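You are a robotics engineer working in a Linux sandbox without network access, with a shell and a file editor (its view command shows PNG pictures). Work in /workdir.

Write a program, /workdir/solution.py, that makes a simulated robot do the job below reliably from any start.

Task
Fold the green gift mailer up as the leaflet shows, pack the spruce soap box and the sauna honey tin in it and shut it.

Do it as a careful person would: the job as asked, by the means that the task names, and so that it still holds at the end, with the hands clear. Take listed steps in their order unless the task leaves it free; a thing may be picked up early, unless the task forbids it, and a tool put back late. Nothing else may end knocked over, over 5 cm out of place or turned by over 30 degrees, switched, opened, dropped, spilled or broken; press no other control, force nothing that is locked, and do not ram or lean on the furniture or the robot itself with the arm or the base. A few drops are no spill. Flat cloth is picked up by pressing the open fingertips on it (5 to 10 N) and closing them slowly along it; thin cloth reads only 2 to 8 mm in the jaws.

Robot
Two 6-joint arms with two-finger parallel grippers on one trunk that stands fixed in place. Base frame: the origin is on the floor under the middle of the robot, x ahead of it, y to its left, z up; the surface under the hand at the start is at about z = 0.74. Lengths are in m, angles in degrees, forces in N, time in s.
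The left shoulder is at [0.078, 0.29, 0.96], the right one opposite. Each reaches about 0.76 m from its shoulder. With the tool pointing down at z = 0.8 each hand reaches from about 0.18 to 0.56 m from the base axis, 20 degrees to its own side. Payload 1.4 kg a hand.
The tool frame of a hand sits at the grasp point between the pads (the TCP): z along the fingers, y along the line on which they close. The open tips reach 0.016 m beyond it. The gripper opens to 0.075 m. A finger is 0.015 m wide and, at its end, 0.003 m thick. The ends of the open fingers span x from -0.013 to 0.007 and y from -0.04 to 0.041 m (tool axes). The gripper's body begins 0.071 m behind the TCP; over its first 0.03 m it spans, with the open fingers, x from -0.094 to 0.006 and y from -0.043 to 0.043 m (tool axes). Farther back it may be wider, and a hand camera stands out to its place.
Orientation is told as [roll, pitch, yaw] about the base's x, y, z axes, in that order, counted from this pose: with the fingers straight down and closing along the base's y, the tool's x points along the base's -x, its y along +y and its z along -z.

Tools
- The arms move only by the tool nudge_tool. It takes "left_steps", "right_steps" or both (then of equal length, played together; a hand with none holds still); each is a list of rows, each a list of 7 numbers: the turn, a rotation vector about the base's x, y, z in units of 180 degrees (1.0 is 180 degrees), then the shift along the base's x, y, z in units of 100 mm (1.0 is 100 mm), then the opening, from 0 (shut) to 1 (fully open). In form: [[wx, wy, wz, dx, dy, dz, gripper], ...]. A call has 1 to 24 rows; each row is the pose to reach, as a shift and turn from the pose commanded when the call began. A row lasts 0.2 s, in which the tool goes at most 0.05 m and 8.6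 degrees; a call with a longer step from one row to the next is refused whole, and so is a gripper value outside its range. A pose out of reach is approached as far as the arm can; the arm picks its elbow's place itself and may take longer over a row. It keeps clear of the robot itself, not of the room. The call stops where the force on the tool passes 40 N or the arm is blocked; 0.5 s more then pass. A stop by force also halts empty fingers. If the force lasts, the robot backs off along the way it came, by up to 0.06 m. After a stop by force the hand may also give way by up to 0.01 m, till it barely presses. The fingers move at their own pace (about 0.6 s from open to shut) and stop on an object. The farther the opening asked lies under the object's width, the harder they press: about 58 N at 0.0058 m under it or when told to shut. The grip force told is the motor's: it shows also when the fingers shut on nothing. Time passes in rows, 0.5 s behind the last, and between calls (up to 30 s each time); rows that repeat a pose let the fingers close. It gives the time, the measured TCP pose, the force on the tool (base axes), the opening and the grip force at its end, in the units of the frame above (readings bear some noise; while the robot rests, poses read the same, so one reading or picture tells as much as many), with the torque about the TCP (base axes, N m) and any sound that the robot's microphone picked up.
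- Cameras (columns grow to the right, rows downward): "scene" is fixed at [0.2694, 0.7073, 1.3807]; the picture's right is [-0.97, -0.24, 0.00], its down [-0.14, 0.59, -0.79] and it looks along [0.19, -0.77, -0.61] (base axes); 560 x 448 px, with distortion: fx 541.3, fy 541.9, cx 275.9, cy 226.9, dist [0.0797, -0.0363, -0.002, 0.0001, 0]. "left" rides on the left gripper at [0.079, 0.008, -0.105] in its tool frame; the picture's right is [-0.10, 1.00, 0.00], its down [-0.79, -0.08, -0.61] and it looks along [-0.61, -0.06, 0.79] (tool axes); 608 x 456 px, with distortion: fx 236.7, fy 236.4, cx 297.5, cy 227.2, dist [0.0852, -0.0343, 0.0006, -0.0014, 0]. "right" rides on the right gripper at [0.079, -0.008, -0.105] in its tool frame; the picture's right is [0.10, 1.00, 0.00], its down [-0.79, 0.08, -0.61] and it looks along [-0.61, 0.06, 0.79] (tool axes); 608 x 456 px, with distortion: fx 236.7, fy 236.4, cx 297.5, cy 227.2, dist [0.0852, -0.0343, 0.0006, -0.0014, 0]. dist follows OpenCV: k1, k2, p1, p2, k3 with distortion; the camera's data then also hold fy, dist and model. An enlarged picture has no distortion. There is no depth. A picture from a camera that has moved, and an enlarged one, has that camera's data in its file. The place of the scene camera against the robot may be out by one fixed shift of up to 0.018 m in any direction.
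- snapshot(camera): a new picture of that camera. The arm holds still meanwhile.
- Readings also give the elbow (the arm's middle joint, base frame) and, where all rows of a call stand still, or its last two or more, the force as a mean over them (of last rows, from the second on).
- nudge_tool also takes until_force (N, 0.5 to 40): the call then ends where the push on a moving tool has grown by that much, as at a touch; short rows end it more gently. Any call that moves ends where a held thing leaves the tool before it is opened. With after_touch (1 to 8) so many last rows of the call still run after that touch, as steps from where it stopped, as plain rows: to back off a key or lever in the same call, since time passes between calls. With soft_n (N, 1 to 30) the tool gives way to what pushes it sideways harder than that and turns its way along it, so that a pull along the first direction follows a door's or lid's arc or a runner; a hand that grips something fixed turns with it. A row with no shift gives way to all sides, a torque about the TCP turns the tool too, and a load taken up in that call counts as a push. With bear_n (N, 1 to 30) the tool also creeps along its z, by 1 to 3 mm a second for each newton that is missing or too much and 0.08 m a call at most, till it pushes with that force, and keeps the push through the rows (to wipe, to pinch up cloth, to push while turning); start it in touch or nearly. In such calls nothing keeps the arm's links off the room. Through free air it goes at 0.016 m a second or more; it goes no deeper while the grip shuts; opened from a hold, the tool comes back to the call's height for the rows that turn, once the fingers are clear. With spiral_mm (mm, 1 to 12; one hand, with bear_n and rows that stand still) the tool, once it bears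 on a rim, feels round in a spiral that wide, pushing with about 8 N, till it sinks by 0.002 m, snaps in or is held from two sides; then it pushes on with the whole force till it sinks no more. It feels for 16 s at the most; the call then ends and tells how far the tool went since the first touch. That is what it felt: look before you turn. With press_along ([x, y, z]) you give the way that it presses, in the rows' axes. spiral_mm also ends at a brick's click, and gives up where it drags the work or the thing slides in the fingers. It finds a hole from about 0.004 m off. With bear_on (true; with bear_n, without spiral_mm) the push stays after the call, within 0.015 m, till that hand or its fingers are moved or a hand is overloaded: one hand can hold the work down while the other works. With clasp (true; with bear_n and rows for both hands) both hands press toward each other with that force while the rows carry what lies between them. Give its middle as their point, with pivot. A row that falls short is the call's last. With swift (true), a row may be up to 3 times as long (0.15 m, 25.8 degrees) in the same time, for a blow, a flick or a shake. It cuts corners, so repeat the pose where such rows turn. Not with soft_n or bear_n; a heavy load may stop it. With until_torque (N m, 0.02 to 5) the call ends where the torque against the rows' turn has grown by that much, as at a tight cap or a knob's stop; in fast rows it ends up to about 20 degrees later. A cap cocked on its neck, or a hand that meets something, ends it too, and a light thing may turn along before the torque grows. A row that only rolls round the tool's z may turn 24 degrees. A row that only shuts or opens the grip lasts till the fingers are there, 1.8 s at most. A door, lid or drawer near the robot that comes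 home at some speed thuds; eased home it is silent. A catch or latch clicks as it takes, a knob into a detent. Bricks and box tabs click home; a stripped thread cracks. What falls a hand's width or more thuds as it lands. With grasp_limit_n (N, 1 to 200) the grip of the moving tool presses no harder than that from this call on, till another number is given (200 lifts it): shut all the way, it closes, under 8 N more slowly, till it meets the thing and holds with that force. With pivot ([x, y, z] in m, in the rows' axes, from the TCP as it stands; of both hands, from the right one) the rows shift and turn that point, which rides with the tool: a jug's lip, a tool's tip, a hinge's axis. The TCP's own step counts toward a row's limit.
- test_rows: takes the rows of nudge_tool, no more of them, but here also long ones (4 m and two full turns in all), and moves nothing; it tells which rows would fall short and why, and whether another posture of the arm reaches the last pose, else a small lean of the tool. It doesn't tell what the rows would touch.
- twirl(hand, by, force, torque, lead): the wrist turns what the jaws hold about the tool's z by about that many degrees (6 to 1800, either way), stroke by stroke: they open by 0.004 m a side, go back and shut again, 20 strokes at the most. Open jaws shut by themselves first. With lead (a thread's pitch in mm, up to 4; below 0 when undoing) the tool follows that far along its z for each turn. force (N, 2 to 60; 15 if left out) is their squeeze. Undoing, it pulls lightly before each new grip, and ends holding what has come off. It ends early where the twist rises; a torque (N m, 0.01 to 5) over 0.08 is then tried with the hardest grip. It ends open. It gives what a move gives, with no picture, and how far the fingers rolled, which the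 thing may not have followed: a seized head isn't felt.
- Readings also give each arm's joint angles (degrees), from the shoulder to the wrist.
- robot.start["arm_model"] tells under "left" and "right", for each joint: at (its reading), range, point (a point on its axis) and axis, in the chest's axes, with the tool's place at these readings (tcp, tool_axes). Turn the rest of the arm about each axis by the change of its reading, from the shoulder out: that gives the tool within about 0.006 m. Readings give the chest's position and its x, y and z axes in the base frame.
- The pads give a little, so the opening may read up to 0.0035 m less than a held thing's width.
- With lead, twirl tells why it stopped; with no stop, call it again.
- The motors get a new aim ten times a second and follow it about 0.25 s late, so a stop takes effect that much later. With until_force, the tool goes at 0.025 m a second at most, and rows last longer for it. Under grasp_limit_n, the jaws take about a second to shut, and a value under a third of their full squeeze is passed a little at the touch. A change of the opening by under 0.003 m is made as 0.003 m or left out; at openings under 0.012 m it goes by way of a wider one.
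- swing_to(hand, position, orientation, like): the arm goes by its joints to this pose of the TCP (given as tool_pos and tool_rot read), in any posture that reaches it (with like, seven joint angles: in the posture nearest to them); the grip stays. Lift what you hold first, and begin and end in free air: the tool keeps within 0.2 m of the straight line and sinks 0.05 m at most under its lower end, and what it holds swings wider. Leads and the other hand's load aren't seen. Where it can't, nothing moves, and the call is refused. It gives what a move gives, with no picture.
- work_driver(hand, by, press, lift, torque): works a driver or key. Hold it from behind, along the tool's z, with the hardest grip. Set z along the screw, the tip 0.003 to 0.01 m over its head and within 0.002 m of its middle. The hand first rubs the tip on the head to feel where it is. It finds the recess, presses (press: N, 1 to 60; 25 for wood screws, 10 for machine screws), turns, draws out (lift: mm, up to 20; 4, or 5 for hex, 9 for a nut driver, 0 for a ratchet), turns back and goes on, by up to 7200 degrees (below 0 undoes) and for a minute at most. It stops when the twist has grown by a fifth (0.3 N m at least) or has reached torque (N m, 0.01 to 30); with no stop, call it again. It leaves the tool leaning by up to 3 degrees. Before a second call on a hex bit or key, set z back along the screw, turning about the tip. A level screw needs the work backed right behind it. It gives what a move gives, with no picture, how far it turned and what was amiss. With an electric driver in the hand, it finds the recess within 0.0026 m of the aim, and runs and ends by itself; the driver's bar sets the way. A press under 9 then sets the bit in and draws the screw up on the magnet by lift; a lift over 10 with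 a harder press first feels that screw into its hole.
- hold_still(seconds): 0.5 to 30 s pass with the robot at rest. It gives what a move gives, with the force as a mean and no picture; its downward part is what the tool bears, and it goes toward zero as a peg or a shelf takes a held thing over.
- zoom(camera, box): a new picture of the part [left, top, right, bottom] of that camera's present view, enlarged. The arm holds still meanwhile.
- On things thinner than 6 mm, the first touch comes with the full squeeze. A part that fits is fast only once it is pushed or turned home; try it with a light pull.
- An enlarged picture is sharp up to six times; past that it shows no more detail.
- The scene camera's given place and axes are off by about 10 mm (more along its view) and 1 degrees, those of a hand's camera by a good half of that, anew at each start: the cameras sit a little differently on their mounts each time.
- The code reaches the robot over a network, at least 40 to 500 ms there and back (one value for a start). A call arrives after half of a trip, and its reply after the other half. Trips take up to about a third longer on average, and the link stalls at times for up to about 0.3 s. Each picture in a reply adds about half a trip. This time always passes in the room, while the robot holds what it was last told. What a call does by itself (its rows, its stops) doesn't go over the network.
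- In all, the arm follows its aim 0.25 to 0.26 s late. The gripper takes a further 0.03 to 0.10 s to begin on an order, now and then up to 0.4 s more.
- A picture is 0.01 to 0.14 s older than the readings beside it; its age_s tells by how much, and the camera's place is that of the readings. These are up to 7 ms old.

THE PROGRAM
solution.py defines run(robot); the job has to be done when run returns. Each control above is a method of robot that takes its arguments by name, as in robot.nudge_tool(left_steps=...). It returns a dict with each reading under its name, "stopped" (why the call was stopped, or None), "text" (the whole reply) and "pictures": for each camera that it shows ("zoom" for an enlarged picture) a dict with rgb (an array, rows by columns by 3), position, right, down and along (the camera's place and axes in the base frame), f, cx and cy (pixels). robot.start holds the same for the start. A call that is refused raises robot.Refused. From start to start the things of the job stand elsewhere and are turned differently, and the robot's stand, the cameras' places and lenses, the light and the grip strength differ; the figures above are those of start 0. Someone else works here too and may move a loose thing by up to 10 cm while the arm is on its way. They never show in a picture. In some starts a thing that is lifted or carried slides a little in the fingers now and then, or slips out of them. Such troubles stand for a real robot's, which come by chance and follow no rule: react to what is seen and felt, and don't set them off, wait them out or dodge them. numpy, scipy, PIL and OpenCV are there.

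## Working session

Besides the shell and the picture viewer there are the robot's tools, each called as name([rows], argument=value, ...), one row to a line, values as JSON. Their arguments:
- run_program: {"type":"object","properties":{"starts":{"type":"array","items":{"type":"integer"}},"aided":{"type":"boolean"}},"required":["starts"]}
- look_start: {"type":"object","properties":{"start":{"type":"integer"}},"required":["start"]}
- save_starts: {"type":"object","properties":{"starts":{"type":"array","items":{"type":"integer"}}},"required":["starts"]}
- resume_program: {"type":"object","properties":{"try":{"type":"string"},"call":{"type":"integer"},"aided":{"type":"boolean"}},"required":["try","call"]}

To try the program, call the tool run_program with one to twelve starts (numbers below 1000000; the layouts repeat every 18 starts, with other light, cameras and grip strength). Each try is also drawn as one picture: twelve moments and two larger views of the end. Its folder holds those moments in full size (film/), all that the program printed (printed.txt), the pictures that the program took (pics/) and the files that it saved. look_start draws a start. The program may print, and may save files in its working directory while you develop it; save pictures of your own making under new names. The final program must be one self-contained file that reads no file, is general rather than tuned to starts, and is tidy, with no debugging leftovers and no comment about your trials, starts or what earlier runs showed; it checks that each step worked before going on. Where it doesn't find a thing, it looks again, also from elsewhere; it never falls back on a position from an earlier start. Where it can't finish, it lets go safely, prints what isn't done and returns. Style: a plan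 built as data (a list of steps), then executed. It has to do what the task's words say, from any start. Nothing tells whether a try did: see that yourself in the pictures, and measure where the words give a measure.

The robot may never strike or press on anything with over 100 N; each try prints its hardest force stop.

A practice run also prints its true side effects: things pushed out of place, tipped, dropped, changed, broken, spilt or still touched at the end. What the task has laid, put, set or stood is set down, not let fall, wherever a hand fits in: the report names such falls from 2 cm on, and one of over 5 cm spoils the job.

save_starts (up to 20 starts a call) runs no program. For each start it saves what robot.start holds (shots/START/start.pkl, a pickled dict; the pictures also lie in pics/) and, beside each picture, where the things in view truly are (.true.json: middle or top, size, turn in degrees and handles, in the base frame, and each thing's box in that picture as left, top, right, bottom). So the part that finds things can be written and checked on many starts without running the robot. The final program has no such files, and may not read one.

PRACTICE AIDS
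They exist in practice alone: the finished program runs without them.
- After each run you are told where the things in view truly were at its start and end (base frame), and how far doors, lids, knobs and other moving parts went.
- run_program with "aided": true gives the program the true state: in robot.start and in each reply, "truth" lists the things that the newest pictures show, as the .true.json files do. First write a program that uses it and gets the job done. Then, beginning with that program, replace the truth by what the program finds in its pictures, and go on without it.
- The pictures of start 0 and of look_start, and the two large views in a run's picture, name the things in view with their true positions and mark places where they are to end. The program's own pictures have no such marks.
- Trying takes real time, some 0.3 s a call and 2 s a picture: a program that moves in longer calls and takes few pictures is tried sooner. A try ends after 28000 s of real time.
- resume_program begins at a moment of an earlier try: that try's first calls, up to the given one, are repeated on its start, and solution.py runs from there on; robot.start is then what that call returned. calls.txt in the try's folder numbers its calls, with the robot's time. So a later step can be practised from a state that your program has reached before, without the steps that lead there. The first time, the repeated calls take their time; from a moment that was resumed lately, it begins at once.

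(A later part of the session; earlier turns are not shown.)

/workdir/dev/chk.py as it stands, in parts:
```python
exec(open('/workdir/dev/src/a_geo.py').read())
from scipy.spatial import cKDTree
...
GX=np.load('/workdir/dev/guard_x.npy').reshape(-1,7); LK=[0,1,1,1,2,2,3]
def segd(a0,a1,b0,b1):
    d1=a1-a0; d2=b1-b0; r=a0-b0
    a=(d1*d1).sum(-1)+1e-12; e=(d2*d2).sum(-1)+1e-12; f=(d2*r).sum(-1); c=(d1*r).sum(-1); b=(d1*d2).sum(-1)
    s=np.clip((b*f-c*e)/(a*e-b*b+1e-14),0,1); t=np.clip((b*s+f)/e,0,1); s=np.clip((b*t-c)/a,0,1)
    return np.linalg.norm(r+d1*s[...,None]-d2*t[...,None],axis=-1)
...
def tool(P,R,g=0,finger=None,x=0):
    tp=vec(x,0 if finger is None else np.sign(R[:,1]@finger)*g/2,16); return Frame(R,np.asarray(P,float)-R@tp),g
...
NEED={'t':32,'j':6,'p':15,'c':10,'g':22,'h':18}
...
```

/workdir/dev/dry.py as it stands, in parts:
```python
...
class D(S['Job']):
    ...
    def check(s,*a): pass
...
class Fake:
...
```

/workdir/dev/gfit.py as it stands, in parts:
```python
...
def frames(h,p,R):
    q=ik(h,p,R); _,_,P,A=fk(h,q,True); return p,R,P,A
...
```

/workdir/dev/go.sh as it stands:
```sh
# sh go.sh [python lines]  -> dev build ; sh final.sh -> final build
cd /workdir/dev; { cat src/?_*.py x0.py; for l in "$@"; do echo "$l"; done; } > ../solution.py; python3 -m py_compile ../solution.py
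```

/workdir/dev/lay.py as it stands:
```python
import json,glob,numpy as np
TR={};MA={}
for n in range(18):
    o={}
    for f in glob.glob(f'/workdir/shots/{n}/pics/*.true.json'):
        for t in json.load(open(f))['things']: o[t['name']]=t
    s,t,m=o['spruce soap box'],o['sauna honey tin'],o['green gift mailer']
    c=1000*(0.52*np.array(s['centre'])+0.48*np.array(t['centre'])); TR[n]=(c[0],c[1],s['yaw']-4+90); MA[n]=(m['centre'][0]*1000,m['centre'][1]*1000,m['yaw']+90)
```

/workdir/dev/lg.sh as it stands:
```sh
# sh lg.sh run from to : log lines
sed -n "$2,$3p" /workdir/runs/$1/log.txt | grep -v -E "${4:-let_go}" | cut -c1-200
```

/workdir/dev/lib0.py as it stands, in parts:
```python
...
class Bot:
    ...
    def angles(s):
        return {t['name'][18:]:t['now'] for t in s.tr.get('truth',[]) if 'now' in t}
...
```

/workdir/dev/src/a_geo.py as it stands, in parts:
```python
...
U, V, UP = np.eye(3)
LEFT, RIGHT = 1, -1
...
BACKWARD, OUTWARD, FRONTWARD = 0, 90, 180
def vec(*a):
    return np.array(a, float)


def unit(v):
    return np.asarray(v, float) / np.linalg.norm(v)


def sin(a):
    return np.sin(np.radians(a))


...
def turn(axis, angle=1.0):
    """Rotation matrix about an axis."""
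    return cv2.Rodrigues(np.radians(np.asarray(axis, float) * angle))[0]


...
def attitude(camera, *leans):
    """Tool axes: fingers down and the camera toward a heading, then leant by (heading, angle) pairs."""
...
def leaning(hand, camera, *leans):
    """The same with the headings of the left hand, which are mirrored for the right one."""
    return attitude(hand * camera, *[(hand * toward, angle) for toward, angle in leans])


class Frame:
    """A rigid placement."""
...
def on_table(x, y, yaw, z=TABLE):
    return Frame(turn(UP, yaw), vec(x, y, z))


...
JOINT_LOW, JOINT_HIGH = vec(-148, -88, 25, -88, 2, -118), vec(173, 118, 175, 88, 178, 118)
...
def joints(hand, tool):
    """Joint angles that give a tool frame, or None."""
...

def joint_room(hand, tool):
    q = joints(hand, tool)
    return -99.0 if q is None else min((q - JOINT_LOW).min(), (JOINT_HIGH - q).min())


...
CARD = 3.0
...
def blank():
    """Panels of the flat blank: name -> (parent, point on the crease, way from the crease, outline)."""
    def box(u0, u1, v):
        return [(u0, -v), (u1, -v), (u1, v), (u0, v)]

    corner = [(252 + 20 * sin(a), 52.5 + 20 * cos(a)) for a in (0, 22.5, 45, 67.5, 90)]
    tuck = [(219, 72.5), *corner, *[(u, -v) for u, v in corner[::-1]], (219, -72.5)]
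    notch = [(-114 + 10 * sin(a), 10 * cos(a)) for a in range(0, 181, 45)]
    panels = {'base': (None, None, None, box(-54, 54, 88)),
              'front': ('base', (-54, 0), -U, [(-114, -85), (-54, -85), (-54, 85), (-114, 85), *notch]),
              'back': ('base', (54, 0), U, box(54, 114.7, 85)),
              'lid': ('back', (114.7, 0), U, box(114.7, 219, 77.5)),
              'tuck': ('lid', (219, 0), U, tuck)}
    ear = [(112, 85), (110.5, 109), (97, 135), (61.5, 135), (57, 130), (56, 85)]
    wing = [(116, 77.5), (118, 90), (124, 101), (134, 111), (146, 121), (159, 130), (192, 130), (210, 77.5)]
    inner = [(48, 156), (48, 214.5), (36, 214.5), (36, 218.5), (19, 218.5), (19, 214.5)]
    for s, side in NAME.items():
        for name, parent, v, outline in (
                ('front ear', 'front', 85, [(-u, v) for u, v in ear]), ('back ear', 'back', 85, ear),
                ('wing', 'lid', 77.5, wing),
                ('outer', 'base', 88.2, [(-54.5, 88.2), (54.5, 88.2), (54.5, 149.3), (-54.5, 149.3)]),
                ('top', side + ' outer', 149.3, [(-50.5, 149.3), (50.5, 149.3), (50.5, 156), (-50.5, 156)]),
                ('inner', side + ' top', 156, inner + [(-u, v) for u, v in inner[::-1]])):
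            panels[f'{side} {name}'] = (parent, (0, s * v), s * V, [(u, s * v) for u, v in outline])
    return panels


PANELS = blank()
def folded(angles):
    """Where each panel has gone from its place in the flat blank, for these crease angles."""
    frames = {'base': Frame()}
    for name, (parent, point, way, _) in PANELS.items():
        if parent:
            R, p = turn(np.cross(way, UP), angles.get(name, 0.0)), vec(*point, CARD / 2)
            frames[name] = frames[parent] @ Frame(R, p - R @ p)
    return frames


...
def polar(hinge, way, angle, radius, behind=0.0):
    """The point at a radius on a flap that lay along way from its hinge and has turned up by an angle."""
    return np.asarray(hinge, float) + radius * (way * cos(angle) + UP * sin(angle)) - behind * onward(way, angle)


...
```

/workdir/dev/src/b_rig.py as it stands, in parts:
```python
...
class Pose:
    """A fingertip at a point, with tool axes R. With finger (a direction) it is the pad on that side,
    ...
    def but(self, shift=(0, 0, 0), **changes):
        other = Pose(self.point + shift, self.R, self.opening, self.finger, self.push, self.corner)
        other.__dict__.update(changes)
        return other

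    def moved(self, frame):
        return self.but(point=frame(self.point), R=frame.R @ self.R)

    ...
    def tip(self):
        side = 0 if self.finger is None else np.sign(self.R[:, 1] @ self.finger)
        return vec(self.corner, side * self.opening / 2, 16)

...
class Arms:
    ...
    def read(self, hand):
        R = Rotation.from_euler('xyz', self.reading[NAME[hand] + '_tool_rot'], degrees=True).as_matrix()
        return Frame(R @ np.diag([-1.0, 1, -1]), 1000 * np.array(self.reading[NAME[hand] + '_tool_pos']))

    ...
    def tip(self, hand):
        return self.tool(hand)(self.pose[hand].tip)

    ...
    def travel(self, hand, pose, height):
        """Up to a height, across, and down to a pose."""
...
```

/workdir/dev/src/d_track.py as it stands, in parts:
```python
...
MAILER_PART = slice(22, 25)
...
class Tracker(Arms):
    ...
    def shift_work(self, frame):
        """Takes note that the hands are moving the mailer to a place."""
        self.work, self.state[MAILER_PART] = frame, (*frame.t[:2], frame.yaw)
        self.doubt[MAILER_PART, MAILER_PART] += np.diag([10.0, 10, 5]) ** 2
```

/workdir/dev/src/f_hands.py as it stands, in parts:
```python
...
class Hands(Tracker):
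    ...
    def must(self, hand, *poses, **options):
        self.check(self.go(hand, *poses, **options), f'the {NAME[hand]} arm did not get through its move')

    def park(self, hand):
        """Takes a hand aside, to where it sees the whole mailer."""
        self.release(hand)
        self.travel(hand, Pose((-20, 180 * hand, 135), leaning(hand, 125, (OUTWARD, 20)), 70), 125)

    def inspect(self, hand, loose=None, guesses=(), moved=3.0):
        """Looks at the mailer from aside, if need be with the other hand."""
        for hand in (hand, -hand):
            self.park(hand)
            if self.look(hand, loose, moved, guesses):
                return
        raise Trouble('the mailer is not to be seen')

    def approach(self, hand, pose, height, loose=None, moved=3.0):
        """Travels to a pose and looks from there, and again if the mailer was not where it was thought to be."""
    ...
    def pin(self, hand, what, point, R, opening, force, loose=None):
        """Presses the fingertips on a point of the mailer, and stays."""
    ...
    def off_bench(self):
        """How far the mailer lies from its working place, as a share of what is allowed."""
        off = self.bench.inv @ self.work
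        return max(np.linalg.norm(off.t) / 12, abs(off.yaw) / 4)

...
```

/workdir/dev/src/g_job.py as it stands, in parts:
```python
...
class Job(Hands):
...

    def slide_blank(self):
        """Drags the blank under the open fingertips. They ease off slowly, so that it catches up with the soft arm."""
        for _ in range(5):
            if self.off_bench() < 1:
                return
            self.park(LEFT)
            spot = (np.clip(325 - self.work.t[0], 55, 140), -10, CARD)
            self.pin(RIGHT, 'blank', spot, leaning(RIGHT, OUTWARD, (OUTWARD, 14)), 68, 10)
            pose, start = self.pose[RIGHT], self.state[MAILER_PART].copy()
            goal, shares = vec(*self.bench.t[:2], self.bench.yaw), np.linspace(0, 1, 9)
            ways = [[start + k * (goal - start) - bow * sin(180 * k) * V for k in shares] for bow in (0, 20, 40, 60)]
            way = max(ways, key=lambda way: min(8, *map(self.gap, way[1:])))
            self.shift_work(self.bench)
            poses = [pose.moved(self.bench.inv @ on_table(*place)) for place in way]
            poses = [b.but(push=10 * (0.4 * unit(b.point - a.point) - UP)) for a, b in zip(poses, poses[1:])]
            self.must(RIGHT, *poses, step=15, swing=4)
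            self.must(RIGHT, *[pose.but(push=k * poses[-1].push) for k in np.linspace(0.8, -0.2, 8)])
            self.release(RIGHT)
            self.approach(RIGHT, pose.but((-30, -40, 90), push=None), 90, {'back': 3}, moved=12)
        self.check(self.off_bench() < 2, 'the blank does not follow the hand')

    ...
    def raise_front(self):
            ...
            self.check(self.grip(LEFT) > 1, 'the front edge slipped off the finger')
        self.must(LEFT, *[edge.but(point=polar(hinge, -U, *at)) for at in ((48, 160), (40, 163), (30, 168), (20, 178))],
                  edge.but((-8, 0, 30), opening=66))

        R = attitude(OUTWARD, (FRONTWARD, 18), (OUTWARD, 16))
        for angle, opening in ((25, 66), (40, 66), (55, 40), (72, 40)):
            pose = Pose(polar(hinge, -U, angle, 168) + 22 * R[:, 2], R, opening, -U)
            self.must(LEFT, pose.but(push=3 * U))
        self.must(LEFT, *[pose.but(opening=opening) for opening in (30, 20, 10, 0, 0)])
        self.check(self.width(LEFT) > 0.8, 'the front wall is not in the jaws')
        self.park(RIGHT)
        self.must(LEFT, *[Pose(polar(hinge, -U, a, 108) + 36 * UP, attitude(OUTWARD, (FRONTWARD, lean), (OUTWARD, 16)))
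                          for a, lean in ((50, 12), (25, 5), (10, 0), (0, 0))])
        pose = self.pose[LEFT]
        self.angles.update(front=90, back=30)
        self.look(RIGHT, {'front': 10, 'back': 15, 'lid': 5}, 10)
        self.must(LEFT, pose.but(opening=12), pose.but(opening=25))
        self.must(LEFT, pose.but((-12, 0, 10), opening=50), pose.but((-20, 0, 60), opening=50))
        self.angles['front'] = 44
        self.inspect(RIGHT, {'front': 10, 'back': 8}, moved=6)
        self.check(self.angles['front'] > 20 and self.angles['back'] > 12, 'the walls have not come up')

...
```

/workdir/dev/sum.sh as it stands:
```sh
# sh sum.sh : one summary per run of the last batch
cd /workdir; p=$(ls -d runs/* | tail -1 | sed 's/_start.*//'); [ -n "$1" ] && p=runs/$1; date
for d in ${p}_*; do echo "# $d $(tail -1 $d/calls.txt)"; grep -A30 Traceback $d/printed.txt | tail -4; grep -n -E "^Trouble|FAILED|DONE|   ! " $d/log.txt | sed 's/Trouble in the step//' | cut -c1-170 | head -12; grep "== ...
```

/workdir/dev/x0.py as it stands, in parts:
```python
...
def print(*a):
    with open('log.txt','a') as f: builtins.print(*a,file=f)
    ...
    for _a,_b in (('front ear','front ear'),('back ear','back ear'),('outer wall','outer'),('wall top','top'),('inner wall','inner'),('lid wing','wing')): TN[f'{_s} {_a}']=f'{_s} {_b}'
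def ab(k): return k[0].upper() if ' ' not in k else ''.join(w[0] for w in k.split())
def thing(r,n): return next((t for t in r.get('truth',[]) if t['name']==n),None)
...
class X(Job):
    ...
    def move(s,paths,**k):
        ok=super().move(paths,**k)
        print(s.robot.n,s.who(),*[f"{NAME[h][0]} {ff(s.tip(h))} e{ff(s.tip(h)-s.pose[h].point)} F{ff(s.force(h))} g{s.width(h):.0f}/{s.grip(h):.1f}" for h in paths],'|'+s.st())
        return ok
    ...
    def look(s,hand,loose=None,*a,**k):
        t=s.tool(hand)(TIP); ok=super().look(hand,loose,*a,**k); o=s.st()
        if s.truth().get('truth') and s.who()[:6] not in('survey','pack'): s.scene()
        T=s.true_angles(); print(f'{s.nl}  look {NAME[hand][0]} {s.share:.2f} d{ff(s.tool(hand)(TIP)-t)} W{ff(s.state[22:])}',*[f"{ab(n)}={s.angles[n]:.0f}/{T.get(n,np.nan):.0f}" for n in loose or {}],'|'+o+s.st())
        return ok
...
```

run_program(starts=[0,1,3,8], aided=true)

```text
start 0: the program ran to its end; ended at 322 s after 251 calls; force stops 0; side effects: none; picture: runs/070_start0/film.png
truly, at the start (base frame, m): green gift mailer middle [0.276, -0.104, 0.741], turned -76.0 degrees; spruce soap box middle [0.388, 0.231, 0.753], turned 119.0 degrees; green gift mailer inside top [0.28, -0.103, 0.743], turned -76.0 degrees; sauna honey tin middle [0.304, 0.191, 0.753], turned 109.0 degrees; green gift mailer back wall middle [0.358, -0.084, 0.741], turned to -0.0 degrees (shut 90.0, open 0.0); green gift mailer right back ear middle [0.383, -0.19, 0.741], turned to 0.0 degrees (shut 90.0, open 0.0); green gift mailer left back ear middle [0.331, 0.021, 0.741], turned to 0.0 degrees (shut 90.0, open 0.0); small order tray middle [0.348, 0.212, 0.745], turned 115.0 degrees; green gift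 mailer lid middle [0.439, -0.064, 0.741], turned to -0.0 degrees (shut 90.0, open 0.0); green gift mailer right outer wall middle [0.304, -0.22, 0.741], turned to -0.0 degrees (shut 90.0, open 0.0); green gift mailer front wall middle [0.194, -0.124, 0.741], turned to 0.0 degrees (shut 90.0, open 0.0); green gift mailer left outer wall middle [0.248, 0.011, 0.741], turned to -0.0 degrees (shut 90.0, open 0.0); green gift mailer left inner wall middle [0.232, 0.076, 0.741], turned to 0.0 degrees (shut 90.0, open 0.0); green gift mailer left wall top middle [0.24, 0.044, 0.741], turned to 0.0 degrees (shut 90.0, open 0.0); green gift mailer right lid wing middle [0.463, -0.161, 0.741], turned to 0.0 degrees (shut 90.0, open 0.0); green gift mailer right wall top middle [0.313, -0.253, 0.741], turned to 0.0 degrees (shut 90.0, open 0.0)
truly, at the end (base frame, m): green gift mailer middle [0.363, -0.152, 0.742], turned -81.0 degrees; spruce soap box middle [0.389, 0.231, 0.753], turned 119.0 degrees; green gift mailer inside top [0.367, -0.151, 0.743], turned -81.0 degrees; sauna honey tin middle [0.305, 0.191, 0.753], turned 109.0 degrees; green gift mailer right outer wall middle [0.382, -0.269, 0.742], turned to 0.0 degrees (shut 90.0, open 0.0); green gift mailer right back ear middle [0.462, -0.246, 0.742], turned to 0.1 degrees (shut 90.0, open 0.0); green gift mailer back wall middle [0.447, -0.138, 0.742], turned to -0.0 degrees (shut 90.0, open 0.0); green gift mailer right wall top middle [0.387, -0.302, 0.742], turned to -0.0 degrees (shut 90.0, open 0.0); green gift mailer left inner wall middle [0.333, 0.032, 0.742], turned to -0.0 degrees (shut 90.0, open 0.0); green gift mailer right front ear middle [0.298, -0.272, 0.742], turned to 0.0 degrees (shut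 90.0, open 0.0); green gift mailer front wall middle [0.28, -0.165, 0.742], turned to 0.0 degrees (shut 90.0, open 0.0); green gift mailer left wall top middle [0.339, -0.001, 0.742], turned to 0.0 degrees (shut 90.0, open 0.0); green gift mailer right inner wall middle [0.393, -0.335, 0.742], turned to -0.0 degrees (shut 90.0, open 0.0); green gift mailer left outer wall middle [0.344, -0.034, 0.742], turned to 0.0 degrees (shut 90.0, open 0.0); green gift mailer right lid wing middle [0.545, -0.223, 0.742], turned to 0.1 degrees (shut 90.0, open 0.0); green gift mailer lid middle [0.528, -0.125, 0.742], turned to 0.0 degrees (shut 90.0, open 0.0)
truly, parts that move: green gift mailer back wall turns from 90 (shut) to 0 (open) degrees: -0 at the start, -0 to -0 on the way, -0 at the end; green gift mailer right back ear turns from 90 (shut) to 0 (open) degrees: 0 at the start, 0 to 0.1 on the way, 0.1 at the end; green gift mailer left back ear turns from 90 (shut) to 0 (open) degrees: 0 at the start, 0 to 0.2 on the way, 0.2 at the end; green gift mailer lid turns from 90 (shut) to 0 (open) degrees: -0 at the start, -0 to -0 on the way, 0 at the end; green gift mailer right outer wall turns from 90 (shut) to 0 (open) degrees: -0 at the start, -0 to -0 on the way, 0 at the end; green gift mailer front wall turns from 90 (shut) to 0 (open) degrees: 0 at the start, 0 to 0 on the way, 0 at the end; green gift mailer left outer wall turns from 90 (shut) to 0 (open) degrees: -0 at the start, -0 to 0.1 on the way, 0 at the end; green gift mailer left inner wall turns from 90 (shut) to 0 (open) degrees: 0 at the start, 0 to 0 on the way, -0 at the end

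start 1: the program ran to its end; ended at 348 s after 251 calls; force stops 0; side effects: none; picture: runs/070_start1/film.png
truly, at the start (base frame, m): green gift mailer middle [0.377, -0.184, 0.741], turned -67.0 degrees; spruce soap box middle [0.517, 0.135, 0.753], turned 101.0 degrees; green gift mailer inside top [0.381, -0.182, 0.743], turned -67.0 degrees; sauna honey tin middle [0.425, 0.123, 0.753], turned 91.0 degrees; green gift mailer left front ear middle [0.259, -0.116, 0.741], turned to -0.0 degrees (shut 90.0, open 0.0); green gift mailer front wall middle [0.3, -0.216, 0.741], turned to 0.0 degrees (shut 90.0, open 0.0); green gift mailer left outer wall middle [0.331, -0.074, 0.741], turned to -0.0 degrees (shut 90.0, open 0.0); green gift mailer left wall top middle [0.318, -0.043, 0.741], turned to 0.0 degrees (shut 90.0, open 0.0); green gift mailer left inner wall middle [0.305, -0.012, 0.741], turned to 0.0 degrees (shut 90.0, open 0.0); green gift mailer left back ear middle [0.412, -0.051, 0.741], turned to 0.0 degrees (shut 90.0, open 0.0); green gift mailer back wall middle [0.455, -0.151, 0.741], turned to -0.0 degrees (shut 90.0, open 0.0); water jug middle [0.485, 0.67, 0.912], turned -70.0 degrees; green gift mailer right front ear middle [0.343, -0.316, 0.741], turned to -0.0 degrees (shut 90.0, open 0.0); green gift mailer right outer wall middle [0.423, -0.294, 0.741], turned to -0.0 degrees (shut 90.0, open 0.0); green gift mailer right wall top middle [0.437, -0.325, 0.741], turned to 0.0 degrees (shut 90.0, open 0.0); green gift mailer right back ear middle [0.496, -0.252, 0.741], turned to 0.0 degrees (shut 90.0, open 0.0)
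truly, at the end (base frame, m): green gift mailer middle [0.377, -0.187, 0.742], turned -73.0 degrees; spruce soap box middle [0.517, 0.135, 0.753], turned 101.0 degrees; green gift mailer inside top [0.38, -0.185, 0.743], turned -73.0 degrees; sauna honey tin middle [0.425, 0.123, 0.753], turned 91.0 degrees; green gift mailer right outer wall middle [0.412, -0.3, 0.742], turned to 0.0 degrees (shut 90.0, open 0.0); green gift mailer right back ear middle [0.488, -0.266, 0.742], turned to 0.0 degrees (shut 90.0, open 0.0); green gift mailer back wall middle [0.457, -0.161, 0.742], turned to 0.0 degrees (shut 90.0, open 0.0); green gift mailer right wall top middle [0.422, -0.333, 0.742], turned to -0.0 degrees (shut 90.0, open 0.0); green gift mailer right front ear middle [0.329, -0.315, 0.742], turned to 0.0 degrees (shut 90.0, open 0.0); green gift mailer left inner wall middle [0.322, -0.009, 0.742], turned to -0.0 degrees (shut 90.0, open 0.0); green gift mailer front wall middle [0.296, -0.211, 0.742], turned to 0.0 degrees (shut 90.0, open 0.0); green gift mailer left wall top middle [0.331, -0.04, 0.742], turned to -0.0 degrees (shut 90.0, open 0.0); green gift mailer right inner wall middle [0.432, -0.364, 0.742], turned to -0.0 degrees (shut 90.0, open 0.0); green gift mailer left outer wall middle [0.341, -0.073, 0.742], turned to 0.0 degrees (shut 90.0, open 0.0); green gift mailer right lid wing middle [0.566, -0.232, 0.742], turned to 0.0 degrees (shut 90.0, open 0.0); green gift mailer left front ear middle [0.265, -0.107, 0.742], turned to 0.0 degrees (shut 90.0, open 0.0)
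truly, parts that move: green gift mailer left front ear turns from 90 (shut) to 0 (open) degrees: -0 at the start, -0 to -0 on the way, 0 at the end; green gift mailer front wall turns from 90 (shut) to 0 (open) degrees: 0 at the start, 0 to 0 on the way, 0 at the end; green gift mailer left outer wall turns from 90 (shut) to 0 (open) degrees: -0 at the start, -0 to -0 on the way, 0 at the end; green gift mailer left wall top turns from 90 (shut) to 0 (open) degrees: 0 at the start, 0 to 0 on the way, -0 at the end; green gift mailer left inner wall turns from 90 (shut) to 0 (open) degrees: 0 at the start, 0 to 0 on the way, -0 at the end; green gift mailer left back ear turns from 90 (shut) to 0 (open) degrees: 0 at the start, 0 to 0 on the way, 0 at the end; green gift mailer back wall turns from 90 (shut) to 0 (open) degrees: -0 at the start, -0 to -0 on the way, 0 at the end; green gift mailer right front ear turns from 90 (shut) to 0 (open) degrees: -0 at the start, -0 to -0 on the way, 0 at the end

start 3: the program ran to its end; ended at 161 s after 121 calls; force stops 0; side effects: none; picture: runs/070_start3/film.png
truly, at the start (base frame, m): green gift mailer middle [0.271, -0.176, 0.741], turned -124.0 degrees; spruce soap box middle [0.436, 0.218, 0.753], turned 150.0 degrees; green gift mailer inside top [0.275, -0.178, 0.743], turned -124.0 degrees; sauna honey tin middle [0.383, 0.141, 0.753], turned 140.0 degrees; water jug middle [0.385, 0.67, 0.912], turned -70.0 degrees; green gift mailer left outer wall middle [0.338, -0.077, 0.741], turned to -0.0 degrees (shut 90.0, open 0.0); green gift mailer back wall middle [0.342, -0.223, 0.741], turned to -0.0 degrees (shut 90.0, open 0.0); green gift mailer front wall middle [0.201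, -0.129, 0.741], turned to 0.0 degrees (shut 90.0, open 0.0); green gift mailer left back ear middle [0.401, -0.132, 0.741], turned to 0.0 degrees (shut 90.0, open 0.0); green gift mailer left wall top middle [0.357, -0.049, 0.741], turned to 0.0 degrees (shut 90.0, open 0.0); green gift mailer left front ear middle [0.263, -0.039, 0.741], turned to -0.0 degrees (shut 90.0, open 0.0); green gift mailer left inner wall middle [0.375, -0.021, 0.741], turned to 0.0 degrees (shut 90.0, open 0.0); green gift mailer right outer wall middle [0.205, -0.275, 0.741], turned to -0.0 degrees (shut 90.0, open 0.0); green gift mailer lid middle [0.41, -0.269, 0.741], turned to -0.0 degrees (shut 90.0, open 0.0); green gift mailer right back ear middle [0.28, -0.312, 0.741], turned to 0.0 degrees (shut 90.0, open 0.0); green gift mailer left lid wing middle [0.466, -0.187, 0.741], turned to 0.0 degrees (shut 90.0, open 0.0)
truly, at the end (base frame, m): green gift mailer middle [0.377, -0.16, 0.758], turned -117.0 degrees; spruce soap box middle [0.436, 0.218, 0.753], turned 150.0 degrees; green gift mailer inside top [0.381, -0.162, 0.758], turned -117.0 degrees; sauna honey tin middle [0.383, 0.141, 0.753], turned 140.0 degrees; green gift mailer right inner wall middle [0.293, -0.326, 0.759], turned to 0.0 degrees (shut 90.0, open 0.0); green gift mailer right wall top middle [0.308, -0.296, 0.759], turned to 0.0 degrees (shut 90.0, open 0.0); green gift mailer right front ear middle [0.258, -0.221, 0.784], turned to 0.0 degrees (shut 90.0, open 0.0); green gift mailer right outer wall middle [0.324, -0.266, 0.759], turned to 0.8 degrees (shut 90.0, open 0.0); green gift mailer left front ear middle [0.356, -0.027, 0.784], turned to 0.0 degrees (shut 90.0, open 0.0); green gift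 mailer front wall middle [0.306, -0.124, 0.784], turned to 0.9 degrees (shut 90.0, open 0.0); green gift mailer right back ear middle [0.4, -0.293, 0.742], turned to 0.3 degrees (shut 90.0, open 0.0); green gift mailer left outer wall middle [0.432, -0.054, 0.758], turned to 0.8 degrees (shut 90.0, open 0.0); green gift mailer left wall top middle [0.447, -0.024, 0.759], turned to -0.0 degrees (shut 90.0, open 0.0); green gift mailer left inner wall middle [0.462, 0.006, 0.759], turned to 0.0 degrees (shut 90.0, open 0.0); green gift mailer left back ear middle [0.499, -0.1, 0.742], turned to 0.1 degrees (shut 90.0, open 0.0); green gift mailer back wall middle [0.451, -0.197, 0.742], turned to 17.4 degrees (shut 90.0, open 0.0)
truly, parts that move: green gift mailer left outer wall turns from 90 (shut) to 0 (open) degrees: -0 at the start, -0 to 1.2 on the way, 0.8 at the end; green gift mailer back wall turns from 90 (shut) to 0 (open) degrees: -0 at the start, -0 to 52.1 on the way, 17.4 at the end; green gift mailer front wall turns from 90 (shut) to 0 (open) degrees: 0 at the start, 0 to 6.2 on the way, 0.9 at the end; green gift mailer left back ear turns from 90 (shut) to 0 (open) degrees: 0 at the start, 0 to 0.1 on the way, 0.1 at the end; green gift mailer left wall top turns from 90 (shut) to 0 (open) degrees: 0 at the start, 0 to 0 on the way, -0 at the end; green gift mailer left front ear turns from 90 (shut) to 0 (open) degrees: -0 at the start, -0 to -0 on the way, 0 at the end; green gift mailer left inner wall turns from 90 (shut) to 0 (open) degrees: 0 at the start, 0 to 0 on the way, 0 at the end; green gift mailer right outer wall turns from 90 (shut) to 0 (open) degrees: -0 at the start, -0 to 1.3 on the way, 0.8 at the end

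start 8: the program ran to its end; ended at 257 s after 251 calls; force stops 0; side effects: none; picture: runs/070_start8/film.png
truly, at the start (base frame, m): green gift mailer middle [0.216, -0.218, 0.741], turned -102.0 degrees; spruce soap box middle [0.29, 0.154, 0.753], turned -40.0 degrees; green gift mailer inside top [0.22, -0.219, 0.743], turned -102.0 degrees; sauna honey tin middle [0.355, 0.221, 0.753], turned -50.0 degrees; green gift mailer lid middle [0.38, -0.254, 0.741], turned to -0.0 degrees (shut 90.0, open 0.0); green gift mailer back wall middle [0.299, -0.236, 0.741], turned to -0.0 degrees (shut 90.0, open 0.0); green gift mailer left lid wing middle [0.401, -0.157, 0.741], turned to 0.0 degrees (shut 90.0, open 0.0); small order tray middle [0.322, 0.186, 0.745], turned -44.0 degrees; green gift mailer tuck flap middle [0.457, -0.271, 0.741], turned to -0.0 degrees (shut 90.0, open 0.0); green gift mailer left back ear middle [0.32, -0.13, 0.741], turned to 0.0 degrees (shut 90.0, open 0.0); green gift mailer right lid wing middle [0.359, -0.351, 0.741], turned to 0.0 degrees (shut 90.0, open 0.0); green gift mailer right back ear middle [0.274, -0.342, 0.741], turned to 0.0 degrees (shut 90.0, open 0.0); green gift mailer left inner wall middle [0.255, -0.036, 0.741], turned to 0.0 degrees (shut 90.0, open 0.0); green gift mailer left outer wall middle [0.241, -0.102, 0.741], turned to -0.0 degrees (shut 90.0, open 0.0); green gift mailer left wall top middle [0.248, -0.069, 0.741], turned to 0.0 degrees (shut 90.0, open 0.0); green gift mailer right outer wall middle [0.191, -0.334, 0.741], turned to -0.0 degrees (shut 90.0, open 0.0)
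truly, at the end (base frame, m): green gift mailer middle [0.374, -0.117, 0.742], turned -100.0 degrees; spruce soap box middle [0.29, 0.154, 0.753], turned -40.0 degrees; green gift mailer inside top [0.378, -0.118, 0.743], turned -100.0 degrees; sauna honey tin middle [0.355, 0.221, 0.753], turned -50.0 degrees; green gift mailer right outer wall middle [0.353, -0.235, 0.742], turned to 0.0 degrees (shut 90.0, open 0.0); green gift mailer right back ear middle [0.437, -0.239, 0.742], turned to 0.1 degrees (shut 90.0, open 0.0); green gift mailer back wall middle [0.458, -0.132, 0.742], turned to -0.0 degrees (shut 90.0, open 0.0); green gift mailer right wall top middle [0.348, -0.268, 0.742], turned to -0.0 degrees (shut 90.0, open 0.0); green gift mailer right front ear middle [0.273, -0.21, 0.742], turned to 0.0 degrees (shut 90.0, open 0.0); green gift mailer front wall middle [0.291, -0.103, 0.742], turned to 0.0 degrees (shut 90.0, open 0.0); green gift mailer left inner wall middle [0.407, 0.066, 0.742], turned to 0.0 degrees (shut 90.0, open 0.0); green gift mailer right inner wall middle [0.342, -0.301, 0.742], turned to 0.0 degrees (shut 90.0, open 0.0); green gift mailer left wall top middle [0.401, 0.033, 0.742], turned to 0.0 degrees (shut 90.0, open 0.0); green gift mailer left outer wall middle [0.395, 0.0, 0.742], turned to 0.0 degrees (shut 90.0, open 0.0); green gift mailer right lid wing middle [0.522, -0.245, 0.742], turned to 0.1 degrees (shut 90.0, open 0.0); green gift mailer lid middle [0.539, -0.147, 0.742], turned to 0.0 degrees (shut 90.0, open 0.0)
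truly, parts that move: green gift mailer lid turns from 90 (shut) to 0 (open) degrees: -0 at the start, -0 to -0 on the way, 0 at the end; green gift mailer back wall turns from 90 (shut) to 0 (open) degrees: -0 at the start, -0 to -0 on the way, -0 at the end; green gift mailer left lid wing turns from 90 (shut) to 0 (open) degrees: 0 at the start, 0 to 0.1 on the way, 0.1 at the end; green gift mailer tuck flap turns from 90 (shut) to 0 (open) degrees: -0 at the start, -0 to 0.3 on the way, 0.3 at the end; green gift mailer left back ear turns from 90 (shut) to 0 (open) degrees: 0 at the start, 0 to 0 on the way, 0 at the end; green gift mailer right lid wing turns from 90 (shut) to 0 (open) degrees: 0 at the start, 0 to 0.1 on the way, 0.1 at the end; green gift mailer right back ear turns from 90 (shut) to 0 (open) degrees: 0 at the start, 0 to 0.1 on the way, 0.1 at the end; green gift mailer left inner wall turns from 90 (shut) to 0 (open) degrees: 0 at the start, 0 to 0 on the way, 0 at the end
```

```bash
sh /workdir/dev/sum.sh
```

```text
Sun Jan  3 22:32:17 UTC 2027
# runs/070_start0 251 322.1 s zoom
71: "slide the blank there": the blank does not follow the hand.
136: "slide the blank there": the blank does not follow the hand.
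201: "slide the blank there": the blank does not follow the hand.
206:FAILED 2 slide the blank there
== ckpt 0 call 8 t=6.5 find the mailer and the tray | 276,-104,0,14,0
# runs/070_start1 251 348.1 s zoom
71: "slide the blank there": the blank does not follow the hand.
136: "slide the blank there": the blank does not follow the hand.
201: "slide the blank there": the blank does not follow the hand.
206:FAILED 2 slide the blank there
== ckpt 0 call 8 t=6.9 find the mailer and the tray | 377,-184,0,23,0
# runs/070_start3 121 161.1 s zoom
57: "raise the front wall": the front edge slipped off the finger.
81: "raise the front wall": the front edge slipped off the finger.
97: "raise the front wall": the mailer does not keep its place.
102:FAILED 3 raise the front wall
== ckpt 2 call 50 t=65.1 slide the blank there | 361,-165,1,-25,0
# runs/070_start8 251 256.9 s zoom
71: "slide the blank there": the blank does not follow the hand.
136: "slide the blank there": the blank does not follow the hand.
201: "slide the blank there": the blank does not follow the hand.
206:FAILED 2 slide the blank there
== ckpt 0 call 8 t=5.8 find the mailer and the tray | 216,-218,0,-12,0
```

```bash
cd /workdir/dev; for n in 0 1 8; do sh lg.sh 070_start$n 11 48 "approach|park|look|withdraw"; done;  sh lg.sh 070_start3 46 97 "let_go|park"
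```

```text
13 pin<slide_blank r 53,-10,6 e-2,0,0 F-1,-1,4 g69/0.1 |
14 pin<slide_blank r 53,-11,5 e-2,-1,0 F-1,-1,13 g69/0.1 |
15 slide_blank r 37,-41,4 e-18,-31,-1 F-4,-9,21 g69/0.1 | M(321,-150,1,8,0)
16 slide_blank r 54,-16,6 e-1,-6,1 F3,2,-2 g69/0.0 | M(335,-143,1,10,0)
28 pin<slide_blank r 53,-9,6 e-2,1,0 F0,0,5 g69/0.1 |
29 pin<slide_blank r 53,-10,4 e-2,0,0 F-4,-1,15 g69/0.0 |
30 slide_blank r 36,-13,6 e-19,-3,1 F-10,-2,24 g68/0.1 | M(343,-143,1,9,0)
31 slide_blank r 52,-12,8 e-3,-2,3 F-2,-2,0 g69/0.0 | M(352,-146,1,9,0)
43 pin<slide_blank r 52,-10,6 e-3,0,0 F-1,-1,4 g69/0.0 |
44 pin<slide_blank r 52,-10,5 e-3,0,0 F-4,-1,14 g69/0.1 |
45 slide_blank r 42,-12,5 e-13,-2,0 F-5,-4,22 g68/0.1 |
46 slide_blank r 54,-14,7 e-1,-4,3 F2,1,0 g69/0.0 | M(355,-147,1,9,0)
13 pin<slide_blank r 55,-9,6 e0,1,1 F0,-1,2 g69/0.0 |
14 pin<slide_blank r 54,-10,5 e-1,0,0 F4,-1,15 g69/0.0 |
15 slide_blank r 59,-13,5 e4,-3,0 F7,-6,21 g68/0.2 | M(375,-189,0,23,0)
16 slide_blank r 61,-12,8 e6,-2,3 F-2,-2,0 g69/0.1 |
28 pin<slide_blank r 53,-10,6 e-2,0,0 F-2,1,5 g69/0.0 |
29 pin<slide_blank r 53,-9,4 e-2,1,0 F-2,0,16 g69/0.3 |
30 slide_blank r 55,-16,4 e0,-6,0 F5,-5,19 g68/0.1 | M(372,-191,0,22,0)
31 slide_blank r 59,-14,7 e4,-4,3 F-2,-1,0 g69/0.8 |
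43 pin<slide_blank r 53,-10,6 e-2,0,1 F1,-1,5 g69/0.0 |
44 pin<slide_blank r 52,-10,5 e-3,0,0 F-3,0,14 g69/0.1 |
45 slide_blank r 56,-20,4 e1,-10,-1 F1,2,20 g69/0.0 |
46 slide_blank r 57,-6,9 e2,4,4 F-1,0,-2 g69/0.0 | M(373,-188,0,22,0)
13 pin<slide_blank r 111,-10,6 e-3,0,0 F0,-1,6 g69/0.1 |
14 pin<slide_blank r 111,-11,5 e-3,-1,0 F-2,0,19 g69/0.1 |
15 slide_blank r 99,-35,3 e-14,-25,-2 F-6,-7,16 g69/0.1 | M(345,-150,0,-10,0)
16 slide_blank r 111,-18,6 e-2,-8,1 F3,3,0 g69/0.1 | M(358,-145,1,-9,0)
28 pin<slide_blank r 56,-11,6 e1,-1,0 F0,0,3 g69/0.1 |
29 pin<slide_blank r 55,-11,4 e0,-1,0 F2,0,15 g69/0.1 |
30 slide_blank r 51,-28,4 e-4,-18,-1 F-1,-9,18 g69/0.1 | M(362,-132,0,-10,0)
31 slide_blank r 54,-20,6 e-1,-10,2 F2,1,-1 g69/0.5 | M(366,-128,0,-10,0)
43 pin<slide_blank r 53,-10,6 e-2,0,1 F-1,0,3 g69/0.2 |
44 pin<slide_blank r 53,-11,5 e-2,-1,0 F-2,-1,13 g69/0.1 |
45 slide_blank r 50,-21,4 e-5,-11,-1 F-3,-7,19 g69/0.0 |
46 slide_blank r 52,-21,7 e-3,-11,2 F1,2,2 g69/0.0 |
51 travel<approach r 98,-28,30 e-3,-2,0 F0,1,1 g62/0.0 |
52  look r 0.92 d1,2,2 W365,-170,-25 |
54 pin<raise_front r 97,-9,9 e-3,1,1 F-1,-2,6 g62/0.1 |
55 pin<raise_front r 96,-13,3 e-4,-3,-4 F-4,-3,28 g62/0.0 |
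56 travel<approach l -123,66,19 e-3,4,1 F0,0,1 g40/0.1 |
57  look l 0.94 d1,1,2 W364,-169,-24 |
59 raise_front l -122,64,0 e-2,2,0 F-4,3,9 g40/0.0 |
60 raise_front l -112,66,2 e2,4,2 F-12,3,4 g40/2.5 |
61 raise_front l -110,67,2 e4,5,2 F-7,-4,4 g40/3.5 |
62 raise_front l -104,71,29 e8,9,6 F-8,-1,-2 g40/2.6 | B=8 F=3 M(367,-164,8,-26,8)
63 raise_front l -32,61,131 e18,-1,-2 F-4,3,0 g40/0.1 | B=2 F=0 M(366,-163,2,-26,2)
Trouble in the step "raise the front wall": the front edge slipped off the finger.
67 withdraw<release r 104,-63,79 e-1,-1,-2 F-1,0,-1 g62/0.1 |
70 travel<approach r 51,-20,32 e-4,-3,0 F0,0,2 g68/0.0 |
71  look r 0.96 d-4,1,-4 W368,-169,-26 |
73 pin<slide_blank r 55,-10,6 e0,0,1 F-1,0,2 g68/0.1 |
74 pin<slide_blank r 54,-11,3 e-1,-1,-2 F1,0,8 g68/0.0 |
75 slide_blank<raise_front r 49,-18,2 e-6,-8,-2 F-4,-6,12 g68/0.1 |
76 slide_blank<raise_front r 53,-12,5 e-2,-2,1 F-2,-1,-2 g68/0.0 | M(372,-160,2,-26,2)
77 withdraw<release r 58,-31,92 e3,1,0 F0,-1,-1 g68/0.0 |
78 travel<approach r 22,-50,94 e-3,0,0 F2,2,0 g68/0.0 |
79  look r 0.95 d4,-1,1 W376,-162,-26 B=4/3 |
81 travel<approach r 98,-28,30 e-3,-2,0 F-1,-1,1 g62/0.1 |
82  look r 0.95 d1,3,2 W374,-164,-26 |
84 pin<raise_front r 97,-11,8 e-3,-1,0 F-3,-3,7 g62/0.0 |
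85 pin<raise_front r 95,-14,2 e-5,-4,-5 F-7,-5,28 g62/0.1 |
86 travel<approach l -122,64,18 e-2,2,0 F0,-1,2 g40/0.1 |
87  look l 0.97 d-1,0,1 W375,-164,-26 |
89 raise_front l -120,63,1 e0,1,1 F-1,-2,15 g40/0.1 |
90 raise_front l -112,64,3 e2,2,3 F-11,2,6 g40/3.6 |
91 raise_front l -105,69,30 e7,7,6 F-6,-2,-2 g40/3.3 | B=11 M(376,-159,11,-27,11)
92 raise_front l -39,63,130 e11,1,-2 F-7,2,-2 g40/0.5 | B=52 F=6 M(394,-169,44,-27,52)
Trouble in the step "raise the front wall": the front edge slipped off the finger.
96 withdraw<release r 107,-59,80 e2,3,0 F1,1,-2 g62/0.1 |
98 travel<approach r 97,-29,28 e-4,-3,-2 F0,0,0 g62/0.0 |
99  look r 0.23 d0,0,0 W375,-164,-26 |
102  look r 0.60 d-9,-10,3 W393,-162,-27 |
104 travel<approach r 100,-29,31 e-2,-3,1 F0,0,1 g62/0.0 |
105  look r 0.18 d0,0,0 W393,-162,-27 |
108  look r 0.61 d1,-1,0 W394,-161,-27 |
110 travel<approach r 98,-27,30 e-4,-1,0 F0,0,0 g63/0.0 |
111  look r 0.13 d0,0,0 W394,-161,-27 |
114  look r 0.59 d0,0,0 W395,-161,-27 |
Trouble in the step "raise the front wall": the mailer does not keep its place.
```

```bash
cd /workdir/dev; python3 - <<'E'
p='src/a_geo.py'; s=open(p).read()
s=s.replace("'base': (None, None, None, box(-54, 54, 88))","'base': (None, (54, 0), -U, box(-54, 54, 88))").replace("'back': ('base', (54, 0), U,","'back': (None, (54, 0), U,")
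s=s.replace('''    frames = {'base': Frame()}
    for name, (parent, point, way, _) in PANELS.items():
        if parent:
            R, p = turn(np.cross(way, UP), angles.get(name, 0.0)), vec(*point, CARD / 2)
            frames[name] = frames[parent] @ Frame(R, p - R @ p)
''','''    frames = {}
    for name, (parent, point, way, _) in PANELS.items():
        R, p = turn(np.cross(way, UP), angles.get(name, 0.0)), vec(*point, CARD / 2)
        frames[name] = frames.get(parent, Frame()) @ Frame(R, p - R @ p)
''')
s=s.replace('''way from the crease, outline)."""''','''way from the crease, outline).
    The base and the back wall have no parent: either may rise from the table at the crease between them."""''')
open(p,'w').write(s)

p='src/g_job.py'; s=open(p).read()
a=s.index("    def slide_blank("); b=s.index("        self.must(LEFT, *[pose.but(opening=opening) for opening in (30, 20, 10, 0, 0)])")
s=s[:a]+'''    def drag(self):
        """Presses on the blank with both hands and drags it to the working place."""
        for hand, first in ((LEFT, 0), (RIGHT, 2)):
            spots = [(u, 118 * hand, CARD) for u in (-85, -28, 0, 28, 85, 175)[first:]]
            spot = next((spot for spot in spots if self.work(spot)[0] > 268), spots[-1])
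            self.pin(hand, 'flap', spot, leaning(hand, OUTWARD, (OUTWARD, 16)), 24, 9)
        start, goal = self.state[MAILER_PART].copy(), vec(*self.bench.t[:2], self.bench.yaw)
        ways = [[start + k * (goal - start) - bow * sin(180 * k) * V for k in np.linspace(0, 1, 9)] for bow in (0, 25, 50)]
        way = max(ways, key=lambda way: min(8, *map(self.gap, way[1:])))
        self.shift_work(self.bench)
        paths = {}
        for hand, pose in self.pose.items():
            poses = [pose.moved(self.bench.inv @ on_table(*place)) for place in way]
            paths[hand] = [b.but(push=3 * unit(b.point - a.point) - 6 * UP) for a, b in zip(poses, poses[1:])]
        if self.move(paths, step=15, swing=4):
            self.move({hand: [pose.but(1.4 * (pose.point - self.tip(hand)) * (1, 1, 0))]
                       for hand, pose in self.pose.items()}, step=10)
        self.move({hand: [path[-1].but(point=self.tip(hand) + 5 * UP, push=None)] for hand, path in paths.items()})

    def slide_blank(self):
        for _ in range(4):
            if self.off_bench() < 1:
                return
            self.park(RIGHT)
            self.drag()
            self.park(LEFT)
            self.inspect(RIGHT, moved=12)
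        self.check(self.off_bench() < 2, 'the blank does not follow the hands')

    # ------------------------------------------------------------ front and back walls
    def tip_up(self, hinge):
        """With the back wall pinned, lifts the base by the front edge, so that it stays well off the table."""
        self.pin(RIGHT, 'back wall', (100, -10, CARD), leaning(RIGHT, 85, (85, 35)), 62, 28)
        self.angles.update(base=self.angles['base'] + self.angles['back'], back=0)
        R = leaning(LEFT, OUTWARD, (FRONTWARD, 12))

        def at(angle, radius=168, push=None):
            return Pose(polar(hinge, -U, angle, radius), R, 40, -U, push)

        self.approach(LEFT, at(0, 180).but(25 * UP, opening=66), 90, {'base': 2})
        for push in (9, 10, 11, 12):
            if self.angles['base'] > 8:
                return
            self.must(LEFT, at(0, 174), at(0, 174, -2 * UP), step=8)
            self.must(LEFT, at(0, push=push * U - 3 * UP), step=8)
            self.must(LEFT, *[at(a, push=polar((0, 0, 0), -U, a, a / 14 - push, -1.5))
                              for a in (0.5, 2, 5, 10, 16, 24, 32, 40, 46, 50)],
                      at(46, 160), at(38, 163), at(28, 168), at(18, 178), at(0, 180).but(25 * UP, opening=66))
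            self.angles['base'] = 14
            self.look(LEFT, {'base': 5, 'front': 2}, guesses=[{'base': angle} for angle in range(0, 22, 3)])
        self.check(self.angles['base'] > 8, 'the front edge slips off the finger')

    def raise_front(self):
        """Tips the blank up, takes its front edge and lays the base down again, so that both walls rise."""
        if self.off_bench() > 2:
            self.slide_blank()
        hinge, R = vec(54, 62, 0), attitude(OUTWARD, (FRONTWARD, 18), (OUTWARD, 16))
        self.tip_up(hinge)
        first = self.angles['base']

        def at(angle, opening, depth=16):
            return Pose(polar(hinge, -U, angle, 168) + depth * R[:, 2], R, opening, -U)

        self.must(LEFT, at(first, 66).but(-10 * U))
        pose = at(72, 40, 22)
        self.must(LEFT, *[p.but(push=3.5 * U) for p in (at(first, 66), at(25, 66), at(40, 66), at(55, 40, 20), pose)], step=20)
'''+s[b:]
s=s.replace("self.angles.update(front=90, back=30)","self.angles.update(base=0, front=90, back=30)")
open(p,'w').write(s)
p='x0.py'; s=open(p).read()
s=s.replace("def ab(k): return","def ab(k): return 'S' if k=='base' else")
open(p,'w').write(s)
p='dry.py'; s=open(p).read()
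s=s.replace("if 'root' in ang","if 0 and 'root' in ang")
open(p,'w').write(s)
E
python3 dry.py 376 -175 -21 6 | grep '^2 '; cat > t.py <<'E'
import sys,time; sys.argv=sys.argv[:1]
from dry import *
from lay import TR,MA
for n,t in TR.items():
    m=MA[n]; R=Fake(*m); R.job=b=D(R); b.stage=1; b.tray=S['on_table'](*t); p=S['PLAN'][1]; p[1](b,*p[2:]); b.slide_blank()
    print(n,*[f"{k[1][:22]} {n}={v:.0f};" for k,o in R.seen.items() for n,v in o.items() if v<NEED[n[0]]+3 and n[0]!='t'])
E
python3 t.py
```

```text
0
1 approach:786<pin:810<d jR=2; pin:811<drag:911<slide jR=3; pin:814<drag:911<slide jR=4; pin:814<drag:911<slide jload=4; drag:920<slide_blank:9 jR=7; drag:920<slide_blank:9 jload=9;
2
3 park:772<slide_blank:9 pR=4; approach:786<pin:810<d pR=2; pin:811<drag:911<slide pR=4; pin:814<drag:911<slide pR=4;
4 approach:786<pin:810<d jR=4; pin:811<drag:911<slide jR=5; pin:814<drag:911<slide jR=7; pin:814<drag:911<slide jload=6; drag:920<slide_blank:9 jL=-99; drag:920<slide_blank:9 jR=8; drag:920<slide_blank:9 jload=-99; drag:921<slide_blank:9 jL=-99; drag:921<slide_blank:9 jload=-99; drag:923<slide_blank:9 jL=-99; withdraw:796<release:8 jL=-99; park:772<slide_blank:9 jL=-99;
5 drag:920<slide_blank:9 jL=-99; drag:920<slide_blank:9 jload=-99; drag:921<slide_blank:9 jL=-99; drag:921<slide_blank:9 jload=-99; drag:923<slide_blank:9 jL=-99; withdraw:796<release:8 jL=-99; park:772<slide_blank:9 jL=-99;
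6
7 drag:920<slide_blank:9 jL=-99; drag:920<slide_blank:9 jload=-99; drag:921<slide_blank:9 jL=-99; drag:921<slide_blank:9 jload=-99; drag:923<slide_blank:9 jL=-99; withdraw:796<release:8 jL=-99; park:772<slide_blank:9 jL=-99;
8 park:772<slide_blank:9 pR=9; approach:786<pin:810<d pR=1; pin:811<drag:911<slide pR=9; pin:814<drag:911<slide pR=9; drag:920<slide_blank:9 jL=-99; drag:920<slide_blank:9 jload=-99; drag:921<slide_blank:9 jL=-99; drag:921<slide_blank:9 jload=-99; drag:923<slide_blank:9 jL=-99; withdraw:796<release:8 jL=-99; park:772<slide_blank:9 jL=-99;
9 approach:786<pin:810<d jR=2; pin:811<drag:911<slide jR=3; pin:814<drag:911<slide jR=5; pin:814<drag:911<slide jload=4; drag:920<slide_blank:9 jR=8;
10
11
12
13
14
15
16
17
```

```bash
cd /workdir/dev; python3 - <<'E'
p='src/a_geo.py'; s=open(p).read()
s=s.replace('''def joint_room(hand, tool):
    q = joints(hand, tool)
    return -99.0 if q is None else min((q - JOINT_LOW).min(), (JOINT_HIGH - q).min())
''','''def ease(hand, tool):
    """How far a tool frame keeps the joints from their limits, and the hand from the robot's stand."""
    q = joints(hand, tool)
    corners = tool([(x, y, z) for x, w, z in ((-94, 50, -85), (6, 60, -70), (102, 22, -116)) for y in (-w, w)])
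    stand = np.linalg.norm(np.maximum(corners[:, ::2] - (134, 844), 0), axis=1).min() - 36
    return -99.0 if q is None else min((q - JOINT_LOW).min(), (JOINT_HIGH - q).min(), stand / 1.5)
''')
open(p,'w').write(s)
p='chk.py'; s=open(p).read()
s=s.replace("def segd(","def joint_room(hand, tool):\n    q = joints(hand, tool)\n    return -99.0 if q is None else min((q - JOINT_LOW).min(), (JOINT_HIGH - q).min())\ndef segd(",1)
open(p,'w').write(s)
p='src/f_hands.py'; s=open(p).read()
s=s.replace('''        self.travel(hand, Pose((-20, 180 * hand, 135), leaning(hand, 125, (OUTWARD, 20)), 70), 125)
''','''        poses = [Pose((u, 180 * hand, 135), leaning(hand, camera, (OUTWARD, 20)), 70)
                 for camera in (125, 155) for u in (-20, 20, 60, -60)]
        self.travel(hand, self.easiest(hand, poses, [self.work]), 125)
''')
s=s.replace('''    def park(self''','''    def easiest(self, hand, poses, places):
        """The first of these poses that the arm reaches well with the mailer at all these places, else the best."""
        return max(poses, key=lambda pose: min(16, *(ease(hand, place @ pose.tool) for place in places)))

    def park(self''')
open(p,'w').write(s)
p='src/g_job.py'; s=open(p).read()
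a=s.index("        for hand, first in ((LEFT, 0)"); b=s.index("            paths[hand] = [b.but")
s=s[:a]+'''        start, goal = self.state[MAILER_PART].copy(), vec(*self.bench.t[:2], self.bench.yaw)
        ways = [[start + k * (goal - start) - bow * sin(180 * k) * V for k in np.linspace(0, 1, 9)] for bow in (0, 25, 50)]
        way = [on_table(*place) for place in max(ways, key=lambda way: min(8, *map(self.gap, way[1:])))]
        for hand, spots in ((LEFT, (-28, -85, 28, 85)), (RIGHT, (28, 85, 175, -28))):
            pose = self.easiest(hand, [Pose((u, 118 * hand, CARD), leaning(hand, camera, (camera, 18)))
                                       for camera in (90, 115, 140) for u in spots], way)
            self.pin(hand, 'flap', pose.point, pose.R, 24, 9)
        self.shift_work(self.bench)
        paths = {}
        for hand, pose in self.pose.items():
            poses = [pose.moved(self.bench.inv @ place) for place in way]
'''+s[b:]
open(p,'w').write(s)
E
python3 t.py | grep ' '; sh go.sh
```

```text
3 park:781<slide_blank:9 pR=4; approach:795<pin:819<d pR=2; pin:820<drag:923<slide pR=4; pin:823<drag:923<slide pR=4;
4 park:781<slide_blank:9 jL=-99;
5 drag:930<slide_blank:9 jL=7; drag:930<slide_blank:9 jload=8; park:781<slide_blank:9 jL=-99;
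8 park:781<slide_blank:9 pR=9; approach:795<pin:819<d pR=1; pin:820<drag:923<slide pR=9; pin:823<drag:923<slide pR=9;
```

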